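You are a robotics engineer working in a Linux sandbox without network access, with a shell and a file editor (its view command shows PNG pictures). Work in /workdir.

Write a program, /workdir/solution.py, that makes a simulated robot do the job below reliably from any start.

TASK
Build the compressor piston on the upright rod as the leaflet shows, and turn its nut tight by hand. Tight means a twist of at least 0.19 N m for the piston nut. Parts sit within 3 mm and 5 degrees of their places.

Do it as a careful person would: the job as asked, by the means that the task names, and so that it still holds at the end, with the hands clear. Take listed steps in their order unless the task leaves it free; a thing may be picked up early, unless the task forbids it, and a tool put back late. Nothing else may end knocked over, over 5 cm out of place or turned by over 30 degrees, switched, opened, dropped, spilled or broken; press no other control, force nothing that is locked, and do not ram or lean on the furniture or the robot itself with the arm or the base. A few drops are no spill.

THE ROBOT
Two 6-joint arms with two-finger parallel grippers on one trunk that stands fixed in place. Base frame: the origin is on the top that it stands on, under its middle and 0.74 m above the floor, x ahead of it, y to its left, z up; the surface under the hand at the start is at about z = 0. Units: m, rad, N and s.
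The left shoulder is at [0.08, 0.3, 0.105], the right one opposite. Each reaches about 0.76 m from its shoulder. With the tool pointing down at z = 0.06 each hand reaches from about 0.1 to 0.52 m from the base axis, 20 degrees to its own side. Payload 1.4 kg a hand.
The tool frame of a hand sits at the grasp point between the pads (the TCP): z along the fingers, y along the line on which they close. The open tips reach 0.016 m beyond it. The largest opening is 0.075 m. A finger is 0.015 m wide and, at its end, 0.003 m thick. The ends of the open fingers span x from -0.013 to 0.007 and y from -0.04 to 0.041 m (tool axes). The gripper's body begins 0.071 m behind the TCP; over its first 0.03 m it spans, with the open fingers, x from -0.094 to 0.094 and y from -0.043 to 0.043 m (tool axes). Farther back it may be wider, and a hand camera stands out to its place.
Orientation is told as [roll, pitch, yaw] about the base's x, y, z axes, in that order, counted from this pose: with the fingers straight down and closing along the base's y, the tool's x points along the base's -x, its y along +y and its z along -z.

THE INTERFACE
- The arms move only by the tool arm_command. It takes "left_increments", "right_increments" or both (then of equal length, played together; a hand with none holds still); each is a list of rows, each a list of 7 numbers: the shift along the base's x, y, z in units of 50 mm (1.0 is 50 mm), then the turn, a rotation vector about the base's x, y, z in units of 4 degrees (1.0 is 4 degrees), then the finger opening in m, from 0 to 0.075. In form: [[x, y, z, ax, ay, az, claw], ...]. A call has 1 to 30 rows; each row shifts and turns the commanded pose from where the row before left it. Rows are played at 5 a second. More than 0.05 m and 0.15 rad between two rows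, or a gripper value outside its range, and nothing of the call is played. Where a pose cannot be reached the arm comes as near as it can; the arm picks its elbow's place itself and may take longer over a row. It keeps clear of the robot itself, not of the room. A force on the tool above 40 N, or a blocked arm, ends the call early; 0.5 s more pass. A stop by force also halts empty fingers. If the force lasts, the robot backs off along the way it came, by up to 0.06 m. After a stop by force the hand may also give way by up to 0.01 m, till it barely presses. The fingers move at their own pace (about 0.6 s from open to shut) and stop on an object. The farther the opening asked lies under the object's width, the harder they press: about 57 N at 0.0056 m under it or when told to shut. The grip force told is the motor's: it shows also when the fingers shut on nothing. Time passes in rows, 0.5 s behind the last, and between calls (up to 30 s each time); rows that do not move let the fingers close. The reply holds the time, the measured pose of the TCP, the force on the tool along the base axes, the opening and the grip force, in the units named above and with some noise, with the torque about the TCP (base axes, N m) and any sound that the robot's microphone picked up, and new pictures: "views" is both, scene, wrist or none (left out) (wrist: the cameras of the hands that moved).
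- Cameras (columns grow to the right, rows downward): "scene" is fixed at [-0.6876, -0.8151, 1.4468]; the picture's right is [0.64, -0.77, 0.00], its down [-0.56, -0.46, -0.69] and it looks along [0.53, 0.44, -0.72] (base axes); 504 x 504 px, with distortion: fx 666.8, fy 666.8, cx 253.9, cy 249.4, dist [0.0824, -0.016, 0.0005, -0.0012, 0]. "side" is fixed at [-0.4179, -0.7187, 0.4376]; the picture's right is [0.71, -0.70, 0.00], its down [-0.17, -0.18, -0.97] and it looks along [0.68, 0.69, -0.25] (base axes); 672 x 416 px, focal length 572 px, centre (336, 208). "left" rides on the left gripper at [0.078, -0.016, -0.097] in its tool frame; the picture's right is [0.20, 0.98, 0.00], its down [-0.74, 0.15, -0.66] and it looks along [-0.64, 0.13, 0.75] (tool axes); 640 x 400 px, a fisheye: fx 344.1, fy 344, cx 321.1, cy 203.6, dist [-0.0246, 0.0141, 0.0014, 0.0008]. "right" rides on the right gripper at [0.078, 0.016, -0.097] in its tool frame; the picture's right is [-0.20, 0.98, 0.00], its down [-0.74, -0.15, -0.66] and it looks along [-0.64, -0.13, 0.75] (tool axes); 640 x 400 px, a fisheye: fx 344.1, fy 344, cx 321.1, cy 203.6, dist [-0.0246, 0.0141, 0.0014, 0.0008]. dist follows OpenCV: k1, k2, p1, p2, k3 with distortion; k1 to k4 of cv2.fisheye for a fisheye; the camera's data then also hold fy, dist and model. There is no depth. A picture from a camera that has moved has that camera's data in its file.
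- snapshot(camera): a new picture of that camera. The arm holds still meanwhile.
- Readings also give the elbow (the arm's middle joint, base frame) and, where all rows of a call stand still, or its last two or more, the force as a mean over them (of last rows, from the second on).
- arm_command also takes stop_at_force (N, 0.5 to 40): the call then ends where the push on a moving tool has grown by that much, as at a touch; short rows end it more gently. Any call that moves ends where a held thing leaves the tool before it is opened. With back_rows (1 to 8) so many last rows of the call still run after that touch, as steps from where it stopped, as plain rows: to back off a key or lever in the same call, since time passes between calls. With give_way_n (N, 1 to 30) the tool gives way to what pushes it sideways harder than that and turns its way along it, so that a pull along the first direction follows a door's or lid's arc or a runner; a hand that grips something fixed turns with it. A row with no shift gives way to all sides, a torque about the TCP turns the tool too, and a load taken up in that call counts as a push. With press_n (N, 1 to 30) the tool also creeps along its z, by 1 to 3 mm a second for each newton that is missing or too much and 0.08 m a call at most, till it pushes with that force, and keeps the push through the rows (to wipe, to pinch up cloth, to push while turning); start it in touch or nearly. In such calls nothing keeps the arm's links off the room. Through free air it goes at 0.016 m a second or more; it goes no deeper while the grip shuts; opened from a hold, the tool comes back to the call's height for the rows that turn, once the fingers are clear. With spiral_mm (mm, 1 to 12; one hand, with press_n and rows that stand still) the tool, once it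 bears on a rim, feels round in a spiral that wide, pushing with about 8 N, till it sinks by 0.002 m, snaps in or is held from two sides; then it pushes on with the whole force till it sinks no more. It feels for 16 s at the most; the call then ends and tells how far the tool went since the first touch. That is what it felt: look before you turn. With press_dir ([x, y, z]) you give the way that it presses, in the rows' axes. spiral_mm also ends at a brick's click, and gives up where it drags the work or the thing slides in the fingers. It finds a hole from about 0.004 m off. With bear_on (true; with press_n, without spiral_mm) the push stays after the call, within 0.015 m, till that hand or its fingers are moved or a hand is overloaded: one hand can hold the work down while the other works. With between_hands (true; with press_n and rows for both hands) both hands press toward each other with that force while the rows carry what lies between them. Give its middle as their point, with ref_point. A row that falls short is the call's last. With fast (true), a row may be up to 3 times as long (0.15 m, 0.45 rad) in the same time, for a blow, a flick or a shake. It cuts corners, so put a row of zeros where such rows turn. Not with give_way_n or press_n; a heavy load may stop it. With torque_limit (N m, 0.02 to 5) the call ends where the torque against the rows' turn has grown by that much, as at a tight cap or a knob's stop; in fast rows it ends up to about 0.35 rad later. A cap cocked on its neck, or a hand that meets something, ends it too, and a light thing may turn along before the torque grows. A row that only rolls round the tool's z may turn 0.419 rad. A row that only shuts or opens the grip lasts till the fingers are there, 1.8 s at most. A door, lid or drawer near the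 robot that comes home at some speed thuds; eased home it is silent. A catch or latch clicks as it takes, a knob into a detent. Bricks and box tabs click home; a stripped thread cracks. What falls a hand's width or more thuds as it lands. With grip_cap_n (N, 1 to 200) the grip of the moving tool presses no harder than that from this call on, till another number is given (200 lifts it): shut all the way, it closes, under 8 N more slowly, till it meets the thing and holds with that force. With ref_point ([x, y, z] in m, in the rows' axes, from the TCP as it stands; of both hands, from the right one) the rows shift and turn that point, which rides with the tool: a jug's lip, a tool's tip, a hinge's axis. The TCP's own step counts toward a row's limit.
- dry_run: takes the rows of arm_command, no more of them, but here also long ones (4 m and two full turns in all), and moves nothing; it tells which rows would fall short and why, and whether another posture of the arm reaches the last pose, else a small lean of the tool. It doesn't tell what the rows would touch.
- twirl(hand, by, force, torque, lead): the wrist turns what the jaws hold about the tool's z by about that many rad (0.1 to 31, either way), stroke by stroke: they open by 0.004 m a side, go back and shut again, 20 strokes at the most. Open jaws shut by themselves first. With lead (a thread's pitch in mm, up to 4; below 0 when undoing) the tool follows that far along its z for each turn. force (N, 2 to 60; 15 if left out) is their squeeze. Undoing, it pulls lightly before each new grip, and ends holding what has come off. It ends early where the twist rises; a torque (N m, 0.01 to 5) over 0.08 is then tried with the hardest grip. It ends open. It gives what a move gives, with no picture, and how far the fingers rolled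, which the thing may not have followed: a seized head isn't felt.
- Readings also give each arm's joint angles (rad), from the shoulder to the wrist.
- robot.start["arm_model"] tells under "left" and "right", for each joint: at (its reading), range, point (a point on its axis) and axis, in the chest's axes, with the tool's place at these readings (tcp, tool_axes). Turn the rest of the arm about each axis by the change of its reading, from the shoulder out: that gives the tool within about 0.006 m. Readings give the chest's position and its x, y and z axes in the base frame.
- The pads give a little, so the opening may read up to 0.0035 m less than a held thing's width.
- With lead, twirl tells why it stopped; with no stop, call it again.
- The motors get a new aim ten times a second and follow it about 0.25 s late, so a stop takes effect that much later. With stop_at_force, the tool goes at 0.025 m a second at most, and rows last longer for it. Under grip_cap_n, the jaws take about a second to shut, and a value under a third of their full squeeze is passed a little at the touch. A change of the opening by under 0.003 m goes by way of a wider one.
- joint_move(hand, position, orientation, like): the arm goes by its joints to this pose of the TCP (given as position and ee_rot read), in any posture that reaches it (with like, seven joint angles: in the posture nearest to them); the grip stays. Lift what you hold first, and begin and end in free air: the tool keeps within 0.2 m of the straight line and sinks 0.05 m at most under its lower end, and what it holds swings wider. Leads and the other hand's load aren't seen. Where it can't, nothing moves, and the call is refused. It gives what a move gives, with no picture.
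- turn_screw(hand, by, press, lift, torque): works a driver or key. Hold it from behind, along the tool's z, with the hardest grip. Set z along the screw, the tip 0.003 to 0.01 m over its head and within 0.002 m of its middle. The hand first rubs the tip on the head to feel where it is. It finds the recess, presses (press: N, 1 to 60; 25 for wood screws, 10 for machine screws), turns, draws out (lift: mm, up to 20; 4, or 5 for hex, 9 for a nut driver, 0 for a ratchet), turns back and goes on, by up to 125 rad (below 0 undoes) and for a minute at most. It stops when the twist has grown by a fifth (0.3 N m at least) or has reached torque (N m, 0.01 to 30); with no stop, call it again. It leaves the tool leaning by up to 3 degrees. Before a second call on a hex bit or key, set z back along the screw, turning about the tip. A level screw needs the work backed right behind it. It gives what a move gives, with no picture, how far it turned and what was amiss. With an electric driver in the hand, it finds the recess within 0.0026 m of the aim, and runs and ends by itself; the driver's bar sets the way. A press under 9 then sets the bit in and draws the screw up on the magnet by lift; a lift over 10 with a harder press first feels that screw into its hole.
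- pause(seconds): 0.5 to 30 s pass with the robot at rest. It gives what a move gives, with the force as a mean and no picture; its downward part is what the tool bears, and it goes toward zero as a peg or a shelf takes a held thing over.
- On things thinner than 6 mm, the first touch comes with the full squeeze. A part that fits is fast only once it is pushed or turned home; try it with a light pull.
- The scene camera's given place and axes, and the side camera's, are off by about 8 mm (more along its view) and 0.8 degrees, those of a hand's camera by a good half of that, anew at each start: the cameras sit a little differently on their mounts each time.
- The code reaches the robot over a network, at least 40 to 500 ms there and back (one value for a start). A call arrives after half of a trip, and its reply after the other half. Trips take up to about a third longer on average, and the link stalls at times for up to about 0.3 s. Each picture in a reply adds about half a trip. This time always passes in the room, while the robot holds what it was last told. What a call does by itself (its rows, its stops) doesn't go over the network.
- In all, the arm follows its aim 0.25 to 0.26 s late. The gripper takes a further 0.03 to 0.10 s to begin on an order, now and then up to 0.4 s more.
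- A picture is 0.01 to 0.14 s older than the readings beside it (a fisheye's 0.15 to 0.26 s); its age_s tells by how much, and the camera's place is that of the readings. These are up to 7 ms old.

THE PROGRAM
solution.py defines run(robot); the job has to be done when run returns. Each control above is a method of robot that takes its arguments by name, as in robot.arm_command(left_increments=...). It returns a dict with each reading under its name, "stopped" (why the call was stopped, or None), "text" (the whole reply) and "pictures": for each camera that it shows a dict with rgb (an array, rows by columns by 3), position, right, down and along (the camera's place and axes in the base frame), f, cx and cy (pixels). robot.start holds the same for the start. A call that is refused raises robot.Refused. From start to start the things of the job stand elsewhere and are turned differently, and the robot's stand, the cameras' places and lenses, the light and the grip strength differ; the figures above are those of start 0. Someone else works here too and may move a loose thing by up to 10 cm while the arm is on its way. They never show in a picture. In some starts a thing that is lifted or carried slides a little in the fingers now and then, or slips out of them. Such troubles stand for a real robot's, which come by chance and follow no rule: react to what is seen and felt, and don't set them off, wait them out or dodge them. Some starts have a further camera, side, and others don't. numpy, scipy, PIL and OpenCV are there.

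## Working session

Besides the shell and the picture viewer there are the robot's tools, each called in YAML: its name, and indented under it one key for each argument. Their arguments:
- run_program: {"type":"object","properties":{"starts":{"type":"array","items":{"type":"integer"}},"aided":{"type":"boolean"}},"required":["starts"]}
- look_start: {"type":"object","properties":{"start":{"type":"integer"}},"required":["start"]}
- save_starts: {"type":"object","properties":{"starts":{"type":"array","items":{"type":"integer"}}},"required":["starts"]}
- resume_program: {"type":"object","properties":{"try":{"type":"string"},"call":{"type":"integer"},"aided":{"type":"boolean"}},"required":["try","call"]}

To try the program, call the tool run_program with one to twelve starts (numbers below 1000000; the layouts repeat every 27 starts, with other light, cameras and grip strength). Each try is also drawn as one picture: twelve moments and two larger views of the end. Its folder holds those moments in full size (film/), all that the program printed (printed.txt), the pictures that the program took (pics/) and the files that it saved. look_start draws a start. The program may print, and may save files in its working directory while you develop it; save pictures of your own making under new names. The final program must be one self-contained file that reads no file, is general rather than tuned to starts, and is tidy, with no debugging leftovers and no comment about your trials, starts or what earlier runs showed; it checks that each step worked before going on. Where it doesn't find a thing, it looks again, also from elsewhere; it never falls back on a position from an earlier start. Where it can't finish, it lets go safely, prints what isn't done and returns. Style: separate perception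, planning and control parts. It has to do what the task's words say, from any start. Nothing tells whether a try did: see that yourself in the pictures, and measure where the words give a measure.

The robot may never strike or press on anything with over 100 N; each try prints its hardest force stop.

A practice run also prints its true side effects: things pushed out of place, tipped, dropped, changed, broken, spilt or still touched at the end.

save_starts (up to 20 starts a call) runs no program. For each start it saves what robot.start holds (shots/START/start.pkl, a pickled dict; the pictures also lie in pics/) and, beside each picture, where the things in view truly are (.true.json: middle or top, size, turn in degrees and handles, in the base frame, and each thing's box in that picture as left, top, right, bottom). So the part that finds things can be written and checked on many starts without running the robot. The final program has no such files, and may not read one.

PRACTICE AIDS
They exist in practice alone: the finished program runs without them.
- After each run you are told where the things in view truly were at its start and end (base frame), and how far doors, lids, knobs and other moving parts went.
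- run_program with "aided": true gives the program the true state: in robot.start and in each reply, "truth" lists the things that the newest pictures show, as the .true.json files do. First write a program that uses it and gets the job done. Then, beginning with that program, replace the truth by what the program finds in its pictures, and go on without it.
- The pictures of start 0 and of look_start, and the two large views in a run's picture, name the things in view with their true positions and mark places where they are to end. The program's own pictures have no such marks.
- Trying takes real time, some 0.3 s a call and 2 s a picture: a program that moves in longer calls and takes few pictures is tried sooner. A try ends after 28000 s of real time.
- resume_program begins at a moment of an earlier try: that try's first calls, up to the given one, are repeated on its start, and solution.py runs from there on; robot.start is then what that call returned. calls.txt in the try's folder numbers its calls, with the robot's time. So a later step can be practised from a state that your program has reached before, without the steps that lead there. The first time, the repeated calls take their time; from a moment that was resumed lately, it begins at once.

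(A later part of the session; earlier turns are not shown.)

```bash
cd /workdir; cat src/c_perception.py
```

```text
# =============================================================================================
# Perception
# =============================================================================================

class Lens:
    """The fisheye of a hand camera, in the camera's own frame."""

    def __init__(self, picture):
        self.focal = np.array([picture["f"], picture.get("fy", picture["f"])])
        self.centre = np.array([picture["cx"], picture["cy"]])
        self.series = np.r_[np.asarray(picture["dist"])[3::-1], 1.0]
        self.size = np.array(picture["rgb"].shape[1::-1])
        flat = (np.stack(np.meshgrid(*map(np.arange, self.size)), -1) - self.centre) / self.focal
        bent = np.linalg.norm(flat, axis=-1, keepdims=True) + 1e-12
        angle = bent
        for _ in range(6):
            angle = bent / np.polyval(self.series, angle ** 2)
        self.rays = np.concatenate([flat * np.sin(angle) / bent, np.cos(angle)], -1).astype(np.float32)

    def project(self, points):
        off_axis = np.linalg.norm(points[..., :2], axis=-1, keepdims=True) + 1e-12
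        angle = np.arctan2(off_axis, points[..., 2:])
        return points[..., :2] / off_axis * angle * np.polyval(self.series, angle ** 2) * self.focal + self.centre


def sample(image, pixels, outside=None):
    u, v = (np.ascontiguousarray(np.atleast_2d(pixels[..., i]), np.float32) for i in (0, 1))
    border = cv2.BORDER_REPLICATE if outside is None else cv2.BORDER_CONSTANT
    values = cv2.remap(image, u, v, cv2.INTER_LINEAR, borderMode=border, borderValue=outside or 0)
    return values.reshape(pixels.shape[:-1] + image.shape[2:])


def hand_mask(lens, mount, side, opening):
    """1 where the hand does not cover its own camera's picture."""
    covered = np.zeros(lens.size[::-1], np.uint8)

    def pixels(points):
        return np.round(lens.project(apply(inverse(mount), points))).astype(np.int32)

    for outline in finger_outlines(side, opening):
        cv2.fillPoly(covered, [pixels(outline)], 1)
    span = np.linspace(-1, 1, 9) * (opening / 2 + 0.026)
    root = pixels([[x, y, z] for x in (-0.055, 0.006) for y in span for z in (-0.075, -0.058 + 0.25 * max(0, -x))])
    cv2.fillConvexPoly(covered, cv2.convexHull(root), 1)
    return 1.0 - cv2.dilate(covered, np.ones((5, 5), np.uint8)).astype(np.float32)


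@dataclass(eq=False)
class Station:
    """Where a picture was taken: the arm's posture and the best guess of the camera's pose."""
    side: str
    joints: np.ndarray
    camera: np.ndarray = None


class View:
    """A hand camera's picture, with the pixels that show the room and how each differs from the bare table."""

    def __init__(self, station, lens, rgb, opening):
        self.station, self.lens, self.rgb, self.opening = station, lens, rgb, opening
        self.tones = np.sqrt(rgb.astype(np.float32) / 255 + 0.02)
        self.clear = self.tint = self.foreign = None

    @property
    def camera(self):
        return self.station.camera

    def project(self, points):
        return self.lens.project((points - self.camera[:3, 3]) @ self.camera[:3, :3])

    def region(self, points):
        """The pixels that a convex thing with these corners takes up."""
        hull, image = cv2.convexHull(np.round(self.project(points)).astype(np.int32)), np.zeros(self.rgb.shape[:2], np.uint8)
        return cv2.polylines(cv2.fillConvexPoly(image, hull, 1), [hull], True, 1, 7) > 0

    def develop(self, mount):
        camera, self.clear = self.camera, hand_mask(self.lens, mount, self.station.side, self.opening)
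        logs = np.log(cv2.GaussianBlur(self.rgb.astype(np.float32), (0, 0), 0.7) + 8.0)
        small, rays = logs[::4, ::4], self.lens.rays[::4, ::4] @ camera[:3, :3].T
        ground = camera[:3, 3] + rays * (camera[2, 3] / np.maximum(-rays[..., 2:], 1e-3))
        blue = (small[..., 2] - small[..., 0] > 0.2) & (small[..., 2] - small[..., 1] > 0.1)
        table = blue & (self.clear[::4, ::4] > 0) & (np.linalg.norm(ground - [0.3, 0, 0], axis=-1) < 0.6)
        usual = np.median(small[table], 0) if table.sum() > 50 else np.log([78.0, 98.0, 138.0])
        local = np.broadcast_to(usual, small.shape)
        for _ in range(2):
            weight = (table & (foreignness(small - local) < 0.8)).astype(np.float32)[..., None]
            local = ((cv2.GaussianBlur(small * weight, (0, 0), 6) + 0.02 * usual)
                     / (cv2.GaussianBlur(weight, (0, 0), 6)[..., None] + 0.02))
        self.tint = logs - cv2.resize(local.astype(np.float32), tuple(self.lens.size))
        self.foreign = np.clip(2.0 * foreignness(self.tint) - 1.5, 0.0, 1.0)
        return self


def foreignness(tint):
    """How unlike the table a colour is; about 1 at the bound between table and thing."""
    red, green, blue = np.moveaxis(tint, -1, 0)
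    return np.sqrt(((red - blue) / 0.24) ** 2 + ((red + blue - 2 * green) / 0.4) ** 2 + (blue / 0.6) ** 2)


# ---- Fitting a shape's edges to a picture ----

@dataclass
class Fit:
    """A pose found in one picture. The picture says that rows @ (a step from it) equals rest."""
    pose: np.ndarray
    rows: np.ndarray
    rest: np.ndarray
    support: float
    seen: float
    points: int


def find_edges(tones, pixels, normals, reach):
    """Offset and strength of the best colour edge along each normal."""
    steps = np.arange(-reach - 1.5, reach + 1.6, 0.5)
    across = normals[:, None, ::-1] * [1, -1]
    line = pixels[:, None] + steps[:, None] * normals[:, None]
    profile = sum(sample(tones, line + side * across) for side in (-1, 0, 1)) / 3
    slope, steps = np.linalg.norm(profile[:, 4:] - profile[:, :-4], axis=-1) / 2, steps[2:-2]
    peak = (slope[:, 1:-1] >= slope[:, :-2]) & (slope[:, 1:-1] >= slope[:, 2:])
    score = np.minimum(slope[:, 1:-1], 0.05 + 0.2 * slope[:, 1:-1]) * peak * np.exp(-(steps[1:-1] / reach) ** 2)
    best, each = score.argmax(1) + 1, np.arange(len(pixels))
    before, top, after = slope[each, best - 1], slope[each, best], slope[each, best + 1]
    fine = np.clip(0.5 * (before - after) / np.minimum(before - 2 * top + after, -1e-9), -0.5, 0.5)
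    return steps[best] + 0.5 * fine, top * (score.max(1) > 0)


def fit_edges(view, edges_at, start, spread, reaches, prior=None, tolerance=1.0):
    """Moves a pose, held near prior by spread, until its edges lie on those of the picture."""
    T, prior = start, start if prior is None else prior
    hold = np.diag(1.0 / np.asarray(spread))
    for reach in reaches:
        points, along, seen = edges_at(T)
        if len(points) < 8:
            return None
        pixels = view.project(points)
        tangents = view.project(points + 1e-4 * along) - pixels
        normals = tangents[:, ::-1] * [-1, 1] / (np.linalg.norm(tangents, axis=1, keepdims=True) + 1e-12)
        offset, strength = find_edges(view.tones, pixels, normals, reach)
        gain = np.stack([((view.project(points + 1e-5 * axis) - pixels) * normals).sum(1) / 1e-5 for axis in np.eye(3)], 1)
        J = np.hstack([gain, np.cross(points - T[:3, 3], gain)])
        trust = np.clip(strength / 0.03 - 0.2, 0.0, 1.0) ** 2
        noise, step = 0.25 + 0.12 * reach, np.zeros(6)
        for slack in (3.0, 2.0, 1.5, 1.0):
            weight = trust / (1 + ((offset - J @ step) / (slack * noise)) ** 2)
            weight = np.sqrt(weight * min(1.0, 30 / len(points))) / noise
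            step = np.linalg.lstsq(np.vstack([J * weight[:, None], hold]),
                                   np.r_[offset * weight, hold @ difference(prior, T)], rcond=None)[0]
        T, offset = nudged(T, step), offset - J @ step
    packed = np.linalg.qr(np.c_[J, offset] * weight[:, None], mode="r")
    support = np.mean((np.abs(offset) < tolerance) & (strength > 0.012))
    return Fit(T, packed[:6, :6], packed[:6, 6], support, seen, len(points))


def visible_edges(view, solids, T, blockers=()):
    """Points on a shape's edges that the view should show, their directions, and their share of all."""
    eye = inverse(T)[:3] @ view.camera[:, 3]
    spacing = 2.5 * np.linalg.norm(eye) / view.lens.focal[0]
    points, along = (np.vstack(x) for x in zip(*[edge for solid in solids for edge in solid.edges(eye, spacing)]))
    facing = ~hidden_by(solids, points, eye)
    points, along = apply(T, points[facing]), along[facing] @ T[:3, :3].T
    pixels = view.project(points)
    shown = (sample(view.clear, pixels, 0.0) > 0.99) & np.all((pixels > 3) & (pixels < view.lens.size - 4), 1)
    for others, place in blockers:
        back = inverse(place)
        shown &= ~hidden_by(others, apply(back, points), back[:3] @ view.camera[:, 3])
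    return points[shown], along[shown], shown.mean()


def pixels_across(view, place, length, least=4.0):
    return max(least, length * view.lens.focal[0] / np.linalg.norm(place - view.camera[:3, 3]))


def fit_shape(view, solids, start, spread, reach=4.0, blockers=(), prior=None):
    tolerance = pixels_across(view, start[:3, 3], 0.0007, 1.0)
    reaches = [r for r in (reach, reach, 0.7 * reach, 0.5 * reach, 0.35 * reach) if r > tolerance + 1.5]
    reaches += [tolerance + 1.5, tolerance + 1.0, tolerance + 1.0]
    return fit_edges(view, lambda T: visible_edges(view, solids, T, blockers), start, spread, reaches, prior, tolerance)


def fit_nearby(view, solids, expected, spread, reach, blockers, enough):
    """Like fit_shape, but unless the support is enough it also tries starts beside the expected pose."""
    fits = [fit_shape(view, solids, expected, spread, reach, blockers)]
    if fits[0] and fits[0].support < enough and fits[0].seen > 0.1:
        stride = 1.3 * reach * np.linalg.norm(expected[:3, 3] - view.camera[:3, 3]) / view.lens.focal[0]
        for aside in stride * circle(1.0, 0.0, 6)[0][:, [1, 0, 2]] @ view.camera[:3, :3].T:
            fits.append(fit_shape(view, solids, shifted(expected, aside), spread, reach, blockers, expected))
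    return max(filter(None, fits), key=lambda fit: fit.support, default=None)


def fit_mount(views, told):
    """The camera's true pose in the tool frame, from the outline of the open fingers."""
    side, opening = views[0].station.side, np.mean([view.opening for view in views])
    mean = View(Station(side, None, told), views[0].lens, views[0].rgb, opening)
    mean.tones = np.mean([view.tones for view in views], 0)
    points, along = (np.vstack(x) for x in zip(*[segment(a, b, 0.001) for outline in finger_outlines(side, opening)
                                                 for a, b in zip(outline, outline[1:])]))

    def edges_at(T):
        moved = apply(T @ inverse(told), points)
        pixels = mean.project(moved)
        inside = np.all((pixels > 3) & (pixels < mean.lens.size - 4), 1)
        return moved[inside], along[inside], inside.mean()

    shifts = [np.zeros(3)] + [0.005 * sign * axis for axis in np.eye(3) for sign in (1, -1)]
    fits = [fit_edges(mean, edges_at, shifted(told, shift), [0.004] * 3 + [0.007] * 3, (24, 20, 14, 10, 7, 5, 3, 2, 2), told)
            for shift in shifts]
    best = max(fits, key=lambda fit: fit.support)
    return told @ inverse(best.pose) @ told


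# ---- Finding things on the table ----

CELL = 0.003
TABLE_GRID = np.stack(np.meshgrid(np.arange(-0.10, 0.74, CELL), np.arange(-0.70, 0.70, CELL), [0.0], indexing="ij"), -1)[:, :, 0]
ON_TABLE = [0.02, 0.02, 0.008, 0.04, 0.04, 0.3]


def from_above(view, image, height):
    """An image of the view laid onto the table's grid at a height, and where that is valid."""
    points = TABLE_GRID + height * UP
    pixels = view.project(points)
    sight = view.camera[:3, 3] - points
    distance = np.linalg.norm(sight, axis=-1)
    valid = (sample(view.clear, pixels, 0.0) > 0.99) & (distance < 0.55) & (sight[..., 2] > 0.33 * distance)
    return sample(image, pixels), valid.astype(np.float32)


def band(inner, outer):
    steps = np.arange(-15, 16) * CELL
    radius = np.hypot(*np.meshgrid(steps, steps))
    mask = ((radius >= inner) & (radius <= outer)).astype(np.float32)
    return mask / mask.sum()


def disc(radius):
    return cv2.getStructuringElement(cv2.MORPH_ELLIPSE, (2 * round(radius / CELL) + 1,) * 2)


def covering(image, valid, mask):
    """The mean of the image under the mask wherever that is laid, and the share of it in view."""
    share = cv2.filter2D(valid, -1, mask)
    return cv2.filter2D(image * valid, -1, mask) / (share + 1e-3), share


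def peaks(score, floor):
    cells = np.argwhere((score >= cv2.dilate(score, np.ones((9, 9)))) & (score > floor))
    return sorted(map(tuple, cells), key=lambda cell: -score[cell])


def part_candidates(view):
    """Forms and places on the table where the picture suggests a part."""
    foreign, valid = from_above(view, view.foreign, 0.007)
    patterns = {"ring": (band(0.021, 0.025), [band(0.0, 0.011), band(0.034, 0.042)]),
                "disc": (band(0.011, 0.023), [band(0.034, 0.042)]),
                "nut": (band(0.005, 0.011), [band(0.020, 0.028)])}
    for form, (body, gaps) in patterns.items():
        score, share = covering(foreign, valid, body)
        score -= np.max([covering(foreign, valid, gap)[0] for gap in gaps], 0)
        for cell in peaks(score * (share > 0.6), 0.45)[:12]:
            yield form, TABLE_GRID[cell]


@dataclass
class Silhouette:
    """How a part's expected pixels look: their tint, and the foreign share of them and of their surroundings."""
    tint: np.ndarray
    inside: float
    around: float

    @property
    def contrast(self):
        return self.inside - self.around


def silhouette(view, kind, T, blockers=(), foreign=None):
    middle = kind.middle(T)
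    distance = np.linalg.norm(middle - view.camera[:3, 3])
    reach = 1.7 * kind.radius * view.lens.focal[0] / distance
    u, v = np.meshgrid(*[np.unique(np.clip(np.round(c + np.linspace(-reach, reach, 48)), 0, n - 1).astype(int))
                         for c, n in zip(view.project(middle), view.lens.size)])

    def covered_by(solids, place, depth):
        back = inverse(place) @ view.camera
        return hidden_by(solids, apply(back, view.lens.rays[v, u].reshape(-1, 3) * depth), back[:3, 3]).reshape(u.shape)

    inside, clear = covered_by(kind.solids, T, distance + 0.04), view.clear[v, u] > 0
    for others, place in blockers:
        clear &= ~covered_by(others, place, distance)
    around = clear & (cv2.dilate(inside.astype(np.uint8), np.ones((3, 3))) == 0)
    inside &= clear
    if inside.sum() < 12 or around.sum() < 12:
        return Silhouette(np.zeros(3), 0.5, 0.5)
    foreign = (view.foreign if foreign is None else foreign)[v, u]
    own = inside & (foreign >= np.median(foreign[inside]))
    return Silhouette(np.median(view.tint[v, u][own], 0), foreign[inside].mean(), foreign[around].mean())


def colour_gap(kind, tint, shading=0.25):
    colour = np.array(kind.colour)
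    spread = np.r_[0.035 + 0.1 * colour[:2], shading]
    return np.linalg.norm((np.concatenate([-np.diff(tint), tint[..., 1:2]], -1) - colour) / spread, axis=-1)


def fit_on_table(view, kind, place, reach, blockers=()):
    turns = (0.0, 0.35, 0.7) if kind is NUT else (0.0,)
    fits = [fit_shape(view, kind.solids, pose(place, rotation(turn * UP)), ON_TABLE, reach, blockers) for turn in turns]
    return max(filter(None, fits), key=lambda fit: fit.support, default=None)


@dataclass
class Find:
    kind: Kind
    fit: Fit
    score: float


def find_parts(view, blockers=(), known=()):
    """The parts that a view shows lying on the table, besides those at known places."""
    finds = []
    for form, place in part_candidates(view):
        if any(np.linalg.norm(place - other) < 0.03 for other in known):
            continue
        for kind in KINDS:
            if kind.form != form or colour_gap(kind, silhouette(view, kind, pose(place), blockers).tint) > 5.0:
                continue
            fit = fit_on_table(view, kind, place, pixels_across(view, place, 0.003), blockers)
            if fit and fit.seen > 0.7:
                outline = silhouette(view, kind, fit.pose, blockers)
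                gap = colour_gap(kind, outline.tint)
                score = 3.0 * fit.support + outline.contrast - 0.15 * gap
                if fit.support > 0.72 and outline.contrast > 0.65 and gap < 4.2 and score > 2.9:
                    finds.append(Find(kind, fit, score))
    return spaced(sorted(finds, key=lambda find: -find.score), lambda find: find.fit.pose[:2, 3])


def spaced(ranked, place_of):
    """Of things that claim the same place, keeps the first."""
    kept = []
    for item in ranked:
        if all(np.linalg.norm(place_of(item) - place_of(other)) > 0.03 for other in kept):
            kept.append(item)
    return kept


def green_paint(view):
    red, green, blue = np.moveaxis(view.tint, -1, 0)
    return ((green - red > 0.0) & (green - blue > 0.3)).astype(np.float32)


def find_fixture(view):
    """A list with the find of the green fixture, or an empty one unless the view shows enough of it."""
    painted, valid = from_above(view, green_paint(view), PLATE[2])
    painted, valid, grid = painted[::2, ::2], valid[::2, ::2], TABLE_GRID[::2, ::2]
    evidence = (2 * painted - 1) * valid
    if painted[valid > 0].sum() < 100:
        return []
    steps = np.arange(-18, 19) * 2 * CELL
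    offsets = np.stack(np.meshgrid(steps, steps, [0.0], indexing="ij"), -1)[:, :, 0]
    best = (0.0, None)
    for yaw in np.arange(-np.pi / 2, np.pi / 2, np.pi / 24):
        beyond = (np.abs(offsets @ rotation(yaw * UP))[..., :2] - PLATE[:2]).max(-1)
        pattern = np.where(beyond < 0, 1.0, np.where(beyond < 0.02, -1.0, 0.0)).astype(np.float32)
        score = cv2.filter2D(evidence, -1, pattern / np.abs(pattern).sum()) * (grid[..., 0] < 0.5)
        cell = np.unravel_index(score.argmax(), score.shape)
        best = max(best, (score[cell], pose(grid[cell], rotation(yaw * UP))), key=lambda entry: entry[0])
    fit = best[0] > 0.45 and fit_shape(view, FIXTURE, best[1], [0.02, 0.02, 0.008, 0.04, 0.04, 0.2], 10.0)
    return [Find(None, fit, 1.0 + 3.0 * fit.support)] if fit and fit.support > 0.72 and fit.seen > 0.5 else []


def fit_aloft(view, kind, expected, blockers, doubt=0.002):
    """The fit of a part in the fingers or on the rod, which may have slid or swivelled from its expected pose."""
    spread, reach = [1.5 * doubt] * 3 + [0.1] * 3, pixels_across(view, expected[:3, 3], doubt)
    fits = [fit_nearby(view, kind.solids, expected, spread, reach, blockers, 0.7)]
    if not fits[0] or fits[0].support < 0.65:
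        swivels = [np.r_[0, 0, 0, angle * view.camera[:3, axis]] for angle in (-0.3, -0.15, 0.15, 0.3) for axis in (0, 2)]
        fits += [fit_shape(view, kind.solids, nudged(expected, step), spread, 1.5 * reach, blockers) for step in swivels]
    return max((fit for fit in fits if fit and fit.support > 0.5 and fit.seen > 0.2), key=lambda fit: fit.support, default=None)


# ---- Finding a part that has fallen and may lie in any way ----

def unexplained(view, kind, fixture, known):
    """Marks the pixels that show something unknown, and those of them that may show a part of this kind.

    Known lists the points round each known thing with the kind whose colour it has.
    """
    corners = [prism.corners + height * UP for prism in FIXTURE[:2] for height in (prism.low, prism.high)]
    unknown = view.foreign * view.clear * (1.0 - green_paint(view) * view.region(apply(fixture, np.vstack(corners))))
    gap = colour_gap(kind, view.tint, 0.5)
    for points, other in known:
        inside = view.region(points)
        unknown[inside] *= gap[inside] < colour_gap(other, view.tint[inside], 0.5) - 1.0
    return unknown, unknown * (gap < 5.0)


def fallen_poses(view, kind, unknown, marks):
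    """For each lone patch of marks, the poses in which a part that lies there might show as that patch."""
    level, eye = 0.012, view.camera[:3, 3]
    image, valid = from_above(view, unknown, level)
    wide = cv2.erode(((image > 0.3) | (valid == 0)).astype(np.uint8), disc(0.036))
    image = from_above(view, marks, level)[0] * (1 - cv2.dilate(wide, disc(0.042)))
    body, share = covering(image, valid, band(0.0, kind.radius + 0.003))
    score = (body - covering(image, valid, band(kind.radius + 0.008, kind.radius + 0.019))[0]) * (share > 0.6)
    tilts = np.arange(0.0, 3.2 if kind.is_carrier else 1.6, np.pi / 8)
    axes = np.vstack([tipped(tilt, np.linspace(0, 2 * np.pi, 1 + int(13 * abs(np.sin(tilt))), endpoint=False)) for tilt in tilts])
    if kind is NUT:
        axes = np.vstack([axes, axes @ rotation(np.pi / 6 * UP)])
    depths = -apply(pose(np.zeros(3), axes), kind.rims - kind.height / 2 * UP)[..., 2].min(1)
    for cell in spaced(peaks(score, 0.15), lambda cell: TABLE_GRID[cell])[:3]:
        near = np.linalg.norm(TABLE_GRID - TABLE_GRID[cell], axis=-1) < kind.radius + 0.012
        patch = TABLE_GRID[near & (image > 0.5 * image[near].max()), :2].astype(np.float32)
        centre = np.r_[cv2.minEnclosingCircle(patch)[0], level]
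        middles = eye + np.outer((depths + 0.003 - eye[2]) / (level - eye[2]), centre - eye)
        yield pose(middles - kind.height / 2 * axes[..., 2], axes)


def find_fallen(view, kind, starts, marks, blockers):
    """The finds of a part on or near the table, from a set of poses to start from."""
    middle = kind.middle(starts[0])
    asides = 0.2 * kind.radius * circle(1.0, 0.0, 6)[0] @ view.camera[:3, :3].T

    def overlap(T):
        return silhouette(view, kind, T, (), marks).contrast

    for start in sorted(starts, key=lambda T: -overlap(T))[:36]:
        start = max([start, *shifted(start, asides)], key=overlap)
        fit = fit_shape(view, kind.solids, start, [0.008] * 3 + [0.25] * 3, pixels_across(view, middle, 0.004), blockers)
        if fit and fit.seen > 0.65 and fit.support > 0.68 and -0.006 < apply(fit.pose, kind.rims)[:, 2].min() < 0.025:
            outline = silhouette(view, kind, fit.pose, blockers, marks)
            if outline.contrast > 0.6 and colour_gap(kind, outline.tint, 0.6) < 4.0:
                yield Find(kind, fit, 3.0 * fit.support + outline.contrast + 0.8 * np.log(fit.points))


def find_perched(view, kind, starts, blockers):
    """The finds of a part that has stayed on the rod or the stack, from a set of poses to start from."""
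    for start in starts:
        fit = fit_shape(view, kind.solids, start, [0.004] * 3 + [0.12] * 3, pixels_across(view, start[:3, 3], 0.003), blockers)
        if fit and fit.seen > 0.5 and fit.support > 0.75:
            outline = silhouette(view, kind, fit.pose, blockers)
            if outline.inside > 0.8 and colour_gap(kind, outline.tint, 0.6) < 4.0:
                yield Find(kind, fit, 3.0 * fit.support + outline.inside + 0.8 * np.log(fit.points))
```

```bash
cd /workdir; cat src/d_estimation.py
```

```text
# =============================================================================================
# Estimation
# =============================================================================================

@dataclass(eq=False)
class Thing:
    """A part or the fixture (kind None). Free lists the ways in which its pose is unknown."""
    kind: Kind
    pose: np.ndarray
    free: tuple = (0, 1, 2, 3, 4, 5)

    @classmethod
    def on_table(cls, kind, T):
        return cls(kind, T).laid_flat()

    def laid_flat(self):
        self.pose, self.free = pose(self.place * [1, 1, 0], rotation(spin_of(self.pose) * UP)), (0, 1, 5)
        return self

    @property
    def place(self):
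        return self.pose[:3, 3]

    @property
    def middle(self):
        return self.kind.middle(self.pose)

    @property
    def outline(self):
        return apply(self.pose, self.kind.rims)

    @property
    def lies_flat(self):
        return 2 not in self.free


@dataclass(eq=False)
class Sighting:
    """A fit of a thing, kept in the frame of the camera that saw it."""
    station: Station
    thing: Thing
    seen_as: np.ndarray
    rows: np.ndarray
    rest: np.ndarray

    @classmethod
    def of(cls, view, thing, fit):
        rows, rest = fit.rows @ np.kron(np.eye(2), view.camera[:3, :3]), fit.rest
        if thing.kind is NUT:
            spin = fit.rows[:, 3:] @ fit.pose[:3, 2]
            apart = np.eye(6) - np.outer(spin, spin) / (spin @ spin + 1e-9)
            rows, rest = apart @ rows, apart @ rest
        return cls(view.station, thing, inverse(view.camera) @ fit.pose, rows, rest)

    def misfit(self):
        """The weighed error of the present estimate, and how it changes with a step of the thing."""
        camera, is_round = self.station.camera, self.thing.kind is not None
        seen, expected = camera @ self.seen_as, self.thing.pose
        turn = np.cross(seen[:3, 2], expected[:3, 2]) if is_round else wrapped(difference(expected, seen)[3:], np.pi)
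        rows = self.rows @ np.kron(np.eye(2), camera[:3, :3].T)
        idle = np.r_[0.0, 0.0, 0.0, is_round * expected[:3, 2]]
        return rows @ np.r_[expected[:3, 3] - seen[:3, 3], turn] - self.rest, rows - np.outer(rows @ idle, idle)


class ArmEstimate:
    """What is known of one arm's errors: its stand, its camera's mount, and true minus read joint angles.

    The joint errors are a smooth random function of the posture, pinned down at each station,
    plus some play, which is taken to last while the arm stays near its latest station.
    """
    SPREAD = np.array([0.0007] * 3 + [0.002] * 3 + [0.007] * 3 + [0.015, 0.015, 0.002])
    OFFSET, BEND, BEND_RANGE, LOCAL, LOCAL_RANGE, PLAY = 0.03, 0.005, 1.2, 0.0012, 0.25, 0.0015

    def __init__(self, chain, mount):
        self.chain, self.fitted_mount = chain, mount
        self.rigid = np.zeros(12)
        self.stations, self.errors, self.weights = [], np.zeros((0, 6)), np.zeros((0, 6))

    @property
    def mount(self):
        return nudged(self.fitted_mount, self.rigid[:6])

    @property
    def stand(self):
        return nudged(pose(self.chain.base), self.rigid[6:]) @ pose(-self.chain.base)

    @property
    def postures(self):
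        return np.reshape([station.joints for station in self.stations], (-1, 6))

    def likeness(self, q):
        squares = ((q[..., None, :] - self.postures) ** 2).sum(-1)
        return (self.OFFSET ** 2 + self.BEND ** 2 * np.exp(-0.5 * squares / self.BEND_RANGE ** 2)
                + self.LOCAL ** 2 * np.exp(-0.5 * squares / self.LOCAL_RANGE ** 2))

    def precision(self):
        return np.linalg.inv(self.likeness(self.postures) + self.PLAY ** 2 * np.eye(len(self.stations)))

    def error(self, q):
        lasting = np.exp(-0.5 * ((q[..., None, :] - self.postures[-1:]) ** 2).sum(-1) / self.LOCAL_RANGE ** 2)
        return self.likeness(q) @ self.weights + self.PLAY ** 2 * lasting @ self.weights[-1:]

    def linkage(self, true_joints):
        """The true pose of the tool, with the joints' points and axes."""
        tool, points, axes = self.chain.forward(true_joints)
        return self.stand @ tool, apply(self.stand, points), axes @ self.stand[:3, :3].T

    def true_tool(self, q):
        return self.linkage(q + self.error(q))[0]

    def solve(self, tool, q=None):
        """The joint readings that put the tool truly at a pose, and their room within the limits."""
        true_joints, room = self.chain.solve(inverse(self.stand) @ tool, q)
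        q = true_joints - self.error(true_joints - self.error(true_joints))
        return q, np.where(room > -1.0, self.chain.room(q), -1.0)

    def locate(self, view):
        view.station.camera = self.true_tool(view.station.joints) @ self.mount
        return view.develop(self.mount)

    def add(self, station):
        self.errors = np.vstack([self.errors, self.error(station.joints)])
        self.stations.append(station)
        self.weights = self.precision() @ self.errors

    def place_cameras(self):
        """Sets the camera's pose at every station, and gives the linkage at each."""
        self.weights = self.precision() @ self.errors
        linkages = dict(zip(self.stations, zip(*self.linkage(self.postures + self.errors))))
        for station, (tool, _, _) in linkages.items():
            station.camera = tool @ self.mount
        return linkages


def lever(axes, arm):
    """How a step given in these axes moves a pose that lies an arm's length from its centre."""
    effect = np.kron(np.eye(2), axes)
    effect[:3, 3:] = np.cross(axes.T, arm).T
    return effect


def adjust(arms, sightings, rounds):
    """Robust least squares: moves the things and the arms' errors till they agree with all sightings."""
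    things = list(dict.fromkeys(sighting.thing for sighting in sightings))
    sizes = [(thing, len(thing.free)) for thing in things]
    for arm in arms.values():
        sizes += [(arm, 12)] + [(station, 6) for station in arm.stations]
    ends = np.cumsum([size for _, size in sizes])
    slots = {key: np.arange(end - size, end) for (key, size), end in zip(sizes, ends)}
    for remaining in range(rounds, 0, -1):
        H, g = np.eye(ends[-1]), np.zeros(ends[-1])
        linkage = {}
        for arm in arms.values():
            linkage.update(arm.place_cameras())
            own = slots[arm][-1] + 1 + np.arange(arm.errors.size)
            H[np.ix_(own, own)] += np.kron(arm.precision(), np.eye(6))
            g[own] -= arm.weights.ravel()
            H[slots[arm], slots[arm]] += arm.SPREAD ** -2
            g[slots[arm]] -= arm.rigid / arm.SPREAD ** 2
        for sighting in sightings:
            station, place = sighting.station, sighting.thing.place
            (tool, points, axes), arm = linkage[station], arms[station.side]
            error, rows = sighting.misfit()
            moves = [lever(tool[:3, :3], place - station.camera[:3, 3]), lever(np.eye(3), place - arm.chain.base),
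                     Chain.jacobian(points, axes, place)]
            J = np.hstack([rows[:, sighting.thing.free], -rows @ np.hstack(moves)])
            used = np.r_[slots[sighting.thing], slots[arm], slots[station]]
            weight = 1.0 / (1.0 + error @ error / (30.0 * 6 ** (remaining - 1)))
            H[np.ix_(used, used)] += weight * J.T @ J
            g[used] -= weight * J.T @ error
        step = np.linalg.solve(H, g)
        for thing in things:
            thing.pose = nudged(thing.pose, np.eye(6)[:, thing.free] @ step[slots[thing]])
        for arm in arms.values():
            arm.rigid += step[slots[arm]]
            arm.errors += np.reshape([step[slots[station]] for station in arm.stations], (-1, 6))
    for arm in arms.values():
        arm.place_cameras()


def bring_together(arms, sightings):
    """An arm can't tell by itself how far it is turned on its base: turns each arm's finds till the two sets agree."""
    sets = [[sighting.thing for sighting in sightings if sighting.station.side == side] for side in arms]
    if not all(sets):
        return
    turns = np.linspace(-0.12, 0.12, 49)
    moves = [pose(arm.chain.base, rotation(np.outer(turns, UP))) @ pose(-arm.chain.base) for arm in arms.values()]
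    first, second = (apply(move, [thing.place for thing in things]) for move, things in zip(moves, sets))
    unlike = np.array([[a.kind is not b.kind for b in sets[1]] for a in sets[0]])
    apart = (np.linalg.norm(first[:, None, :, None] - second[:, None], axis=-1) + unlike).min(-1)
    misfit = (np.minimum(apart, 0.025) ** 2).sum(-1) / 0.008 ** 2 + np.add.outer(turns ** 2, turns ** 2) / 0.04 ** 2
    for move, things, best in zip(moves, sets, np.unravel_index(misfit.argmin(), misfit.shape)):
        for thing in things:
            thing.pose = move[best] @ thing.pose


class World:
    """All that is known: the arms, the fixture with its stack, the loose parts and the free table."""
    LEAFLET_FROM = 0.49

    def __init__(self, arms):
        self.arms, self.sightings = arms, []
        self.fixture, self.parts, self.stack, self.nut = None, [], [], None
        self.bare = np.zeros(TABLE_GRID.shape[:2], bool)
        self.last_loss = np.zeros(3)

    @property
    def stack_top(self):
        return max([COLLAR_TOP] + [lift + kind.height for kind, lift in self.stack])

    def seat_of(self, kind):
        """The height at which the next part comes to rest: a ring goes on the last carrier's flange."""
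        if kind is NUT:
            return THREAD_TOP
        if kind.form == "ring":
            last, lift = self.stack[-1]
            return lift + last.solids[0].high
        return self.stack_top

    def mouth_of(self, kind):
        """The height at which the next part first has to find its way."""
        return self.stack_top if kind.form == "ring" else ROD_TOP

    def on_axis(self, kind, height, spin):
        return Thing(kind, pose(self.fixture.place + height * UP, rotation(spin * UP)), (2,))

    def is_over_stack(self, point):
        return np.linalg.norm((point - self.fixture.place)[:2]) < 0.035 and point[2] > COLLAR_TOP

    def is_seated(self, kind, T):
        """Whether a pose is that of the next part in its place; the nut may be anywhere on its thread."""
        if T is None:
            return False
        seat = self.seat_of(kind)
        height = np.clip(T[2, 3], self.stack_top if kind is NUT else seat, seat)
        return tilt_of(T) < 0.06 and np.abs(T[:3, 3] - self.fixture.place - height * UP).max() < 0.002

    def perches(self, kind):
        """Poses in which the next part may have come to rest after a fall onto the rod."""
        seat = self.seat_of(kind)
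        levels = [self.stack_top] if kind.form == "ring" else np.arange(ROD_TOP, self.stack_top, -0.005)
        offsets, tilts, level = {"ring": ((0.005, 0.012), (0.0, 0.18, 0.36), self.stack_top),
                                 "disc": ((0.004,), (0.2, 0.4), ROD_TOP), "nut": ((0.021,), (0.0,), self.stack_top)}[kind.form]
        poses = [pose(height * UP) for height in (seat, *levels)]
        poses += [pose(offset * heading(toward) + (level - 0.015 * tilt) * UP, tipped(tilt, toward))
                  for offset in offsets for tilt in tilts for toward in np.arange(0.0, 6.2, np.pi / (9 if kind is NUT else 4))]
        if kind is NUT:
            poses += [T @ pose(axes=rotation(np.pi / 6 * UP)) for T in poses]
        return shifted(np.array(poses), self.fixture.place)

    def add_to_stack(self, part):
        self.parts = [other for other in self.parts if other is not part]
        if part.kind is NUT:
            self.move_nut(np.clip(part.place[2], self.stack_top, THREAD_TOP), spin_of(part.pose))
        else:
            self.stack.append((part.kind, self.seat_of(part.kind)))

    def move_nut(self, height, spin):
        self.nut = self.on_axis(NUT, height, spin)
        self.parts = [part for part in self.parts if part.kind is not NUT] + [self.nut]

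    def built(self):
        return FIXTURE + [solid for kind, lift in self.stack for solid in lifted(kind.solids, lift)]

    def loose(self, kind):
        return [part for part in self.parts if part.kind is kind]

    def forget(self, part):
        self.parts, self.last_loss = [other for other in self.parts if other is not part], part.place
        if part is self.nut:
            self.nut = None

    @property
    def needed(self):
        return LEAFLET_ORDER[len(self.stack):]

    def missing(self):
        return [kind for kind in KINDS if len(self.loose(kind)) < self.needed.count(kind)]

    def leaflet_distance(self):
        """For each cell of the table, how far it is from the wide unseen area where the leaflet stands."""
        unseen = (~self.bare & (TABLE_GRID[..., 0] > self.LEAFLET_FROM)).astype(np.uint8)
        wide = cv2.morphologyEx(unseen, cv2.MORPH_OPEN, disc(0.036))
        return cv2.distanceTransform(1 - wide, cv2.DIST_L2, 5) * CELL

    def search_spots(self):
        spots = [np.array([x, y, 0.0]) for x in np.arange(-0.04, 0.6, 0.1) for y in np.arange(-0.65, 0.66, 0.1)]
        return spots + ([self.fixture.place + (self.stack_top + 0.02) * UP] if self.fixture else [])

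    def from_last_loss(self, spot):
        return np.linalg.norm(spot - self.last_loss)

    def least_seen(self, spot):
        """Ranks a spot by how much of the table around it has been seen."""
        near = np.linalg.norm((TABLE_GRID - spot)[..., :2], axis=-1) < 0.06
        return self.bare[near].mean() + 3.0 * max(0.0, np.linalg.norm(spot - [0.28, 0.0, 0.0]) - 0.3)

    def shows(self, view, spot):
        """Whether a view would have shown a part at or near this spot."""
        points = spot + rectangle(0.04, 0.04)
        sight = view.camera[:3, 3] - spot
        shown = sample(view.clear, view.project(points), 0.0) > 0.99
        for solids, place in self.blockers(view):
            shown &= ~hidden_by(solids, apply(inverse(place), points), inverse(place)[:3] @ view.camera[:, 3])
        return shown.all() and np.linalg.norm(sight) < min(0.4, 2.2 * sight[2])

    def blockers(self, view, thing=None):
        """The known shapes that may stand between a camera and a thing."""
        shapes = [(self.built(), self.fixture.pose)] if self.fixture and thing is not self.fixture else []
        if thing is not None:
            sight = thing.place - view.camera[:3, 3]
            shapes += [(part.kind.solids, part.pose) for part in self.parts
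                       if (part.place - thing.place) @ sight < 0 and np.linalg.norm(part.place - thing.place) < 0.15]
        return shapes

    def fit_fixture(self, view, blockers=()):
        middle = self.fixture.place + min(view.camera[2, 3], 0.15) * UP
        fit = fit_nearby(view, self.built(), self.fixture.pose, [0.003] * 3 + [0.008] * 3,
                         pixels_across(view, middle, 0.0025), self.blockers(view, self.fixture) + list(blockers), 0.7)
        return fit if fit and fit.support > 0.55 else None

    def fit_part(self, view, part, blockers=()):
        offset = inverse(view.camera)[:3] @ np.r_[part.place, 1.0]
        if np.linalg.norm(offset) > 0.45 or offset[2] < 0.4 * np.linalg.norm(offset):
            return None
        blockers = self.blockers(view, part) + list(blockers)
        if not part.lies_flat:
            fit = fit_aloft(view, part.kind, part.pose, blockers)
            return fit if fit and fit.support > 0.7 and fit.seen > 0.4 else None
        fit = fit_nearby(view, part.kind.solids, part.pose, [0.004] * 3 + [0.015, 0.015, 0.1],
                         pixels_across(view, part.place, 0.003), blockers, 0.8)
        if not fit or fit.support < 0.65 or fit.seen < 0.6:
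            return None
        outline = silhouette(view, part.kind, fit.pose, blockers)
        return fit if outline.inside > 0.65 and outline.contrast > 0.3 and colour_gap(part.kind, outline.tint) < 7.5 else None

    def sight(self, view, thing, fit):
        self.sightings.append(Sighting.of(view, thing, fit))
        if thing.kind is NUT:
            turn = wrapped(spin_of(inverse(thing.pose) @ fit.pose), np.pi / 3)
            thing.pose = thing.pose @ pose(axes=rotation(turn * UP))

    def sight_known(self, view, blockers=()):
        """Fits each known thing where the view should show it. Gives the things that were found."""
        fits = {part: self.fit_part(view, part, blockers) for part in self.parts}
        if self.fixture:
            fits[self.fixture] = self.fit_fixture(view, blockers)
        fits = {thing: fit for thing, fit in fits.items() if fit}
        for thing, fit in fits.items():
            self.sight(view, thing, fit)
        return list(fits)

    def note_bare_table(self, view):
        foreign, valid = from_above(view, view.foreign, 0.0)
        self.bare |= cv2.erode(((foreign < 0.3) & (valid > 0)).astype(np.uint8), np.ones((3, 3))) > 0

    def discover(self, views):
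        """Finds the fixture and the parts in the first views, calibrating the arms on the way."""
        scores = {}
        for view in views:
            arm = self.arms[view.station.side]
            arm.add(arm.locate(view).station)
            for find in find_fixture(view) + find_parts(view):
                scores[Sighting.of(view, Thing.on_table(find.kind, find.fit.pose), find.fit)] = find.score
        sightings, votes = sorted(scores, key=lambda sighting: np.linalg.norm(sighting.seen_as[:3, 3])), {}
        adjust(self.arms, sightings, 5)
        bring_together(self.arms, sightings)
        for sighting in sightings:
            thing = sighting.thing
            sighting.thing = next((other for other in votes if other.kind is thing.kind
                                   and np.linalg.norm(other.place - thing.place) < 0.035), thing)
            votes[sighting.thing] = votes.get(sighting.thing, 0.0) + scores[sighting] - 2.7
        adjust(self.arms, sightings, 5)
        things = spaced(sorted(votes, key=lambda thing: -votes[thing]), lambda thing: thing.place)
        self.parts = [thing for thing in things if thing.kind]
        self.fixture = next((thing for thing in things if not thing.kind), None)
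        found = [self.sight_known(view) for view in views]
        self.parts = [part for part in self.parts if any(part in things for things in found)]
        adjust(self.arms, self.sightings, 3)
        for view, things in zip(views, found):
            self.sight_new(view, things)
            self.note_bare_table(view)
        adjust(self.arms, self.sightings, 2)

    def sight_new(self, view, found, blockers=()):
        """Adds the parts that a view shows besides the found ones. A clear find ousts what was thought to lie there."""
        fresh = []
        for find in find_parts(view, self.blockers(view) + list(blockers), [thing.place for thing in found]):
            part = Thing(find.kind, find.fit.pose) if find.fit.pose[2, 3] > 0.008 else Thing.on_table(find.kind, find.fit.pose)
            doubt = 0.025 * np.linalg.norm(part.place - view.camera[:3, 3])
            rivals = [other for other in self.parts if np.linalg.norm(other.place - part.place) < 0.03]
            if rivals and rivals[0].kind is part.kind and np.linalg.norm(rivals[0].place - part.place) < doubt:
                part = rivals[0]
            elif rivals and find.score < 3.3:
                continue
            self.parts = [other for other in self.parts if other not in rivals] + [part]
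            self.sight(view, part, find.fit)
            fresh.append(part)
        return fresh

    def known_outlines(self):
        """The points round each known thing but the fixture's green base, each with a kind of its colour."""
        parts = self.parts + [self.on_axis(kind, lift, 0.0) for kind, lift in self.stack]
        steel = [np.vstack([circle(tube.radius, z, 8)[0] + tube.at for z in (tube.low, tube.high)]) for tube in FIXTURE[2:]]
        return [(part.outline, part.kind) for part in parts] + [(apply(self.fixture.pose, points), SHORT) for points in steel]

    def find_strays(self, view, kind):
        """The finds of a further part of a kind that lies in any way, best first."""
        finds, (unknown, marks) = [], unexplained(view, kind, self.fixture.pose, self.known_outlines())
        for starts in fallen_poses(view, kind, unknown, marks):
            near = [(part.kind.solids, part.pose) for part in self.parts if np.linalg.norm(part.place - starts[0, :3, 3]) < 0.07]
            finds += find_fallen(view, kind, starts, marks, self.blockers(view) + near)
        if kind is self.needed[0] and np.linalg.norm(view.camera[:3, 3] - self.fixture.place - self.stack_top * UP) < 0.35:
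            finds += [find for find in find_perched(view, kind, self.perches(kind), self.blockers(view))
                      if find.fit.pose[2, 3] > min(self.seat_of(kind), self.stack_top) - 0.003]
        return sorted(finds, key=lambda find: -find.score)

    def sight_stray(self, view, refuted):
        """Adds a missing part that a view shows lying in any way, unless it was twice refuted there. Gives it, or None."""
        for kind in self.missing() if self.fixture else []:
            for find in self.find_strays(view, kind):
                part = Thing(kind, kind.way_up(find.fit.pose))
                rivals = [other for other in 2 * self.parts + refuted if np.linalg.norm(other.middle - part.middle) < 0.012]
                fit = len(rivals) < 2 and fit_aloft(view, kind, part.pose, self.blockers(view))
                if fit:
                    self.parts.append(part)
                    self.sight(view, part, fit)
                    return part
        return None

    def orient(self, view, blockers=()):
        """Refines an arm's errors by the known things in a located view. Gives the things that were found."""
        self.arms[view.station.side].add(view.station)
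        found = self.sight_known(view, blockers)
        adjust(self.arms, self.sightings, 2)
        return found

    def take_in(self, view, blockers=()):
        """Learns all from a located view: known things, new or moved parts, and parts that are gone."""
        for find in [] if self.fixture else find_fixture(view):
            self.fixture = Thing.on_table(None, find.fit.pose)
        found = self.orient(view, blockers)
        fresh = self.sight_new(view, found, blockers)
        if fresh:
            adjust(self.arms, self.sightings, 2)
        for part in [part for part in self.parts if part not in found + fresh]:
            if silhouette(view, part.kind, part.pose, self.blockers(view, part) + list(blockers)).inside <= 0.2:
                self.forget(part)
        for part in found:
            if not part.lies_flat and tilt_of(part.pose) < 0.08 and part.place[2] < 0.003:
                part.laid_flat()
        self.note_bare_table(view)
        return found + fresh

    def triangulate(self, views, kind, expected):
        """The pose of a part on or over the rod, from views taken at one moment; None if none shows it."""
        part = Thing(kind, expected)
        sightings = []
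        for view in views:
            before = view.camera
            fit = fit_aloft(view, kind, part.pose, self.blockers(view))
            if fit:
                sightings.append(Sighting.of(view, part, fit))
            self.orient(view, [(kind.solids, fit.pose if fit else part.pose)])
            if fit and len(sightings) == 1:
                part.pose = view.camera @ inverse(before) @ fit.pose
        if not sightings:
            return None
        self.sightings += sightings
        adjust(self.arms, self.sightings, 2)
        return part.pose
```

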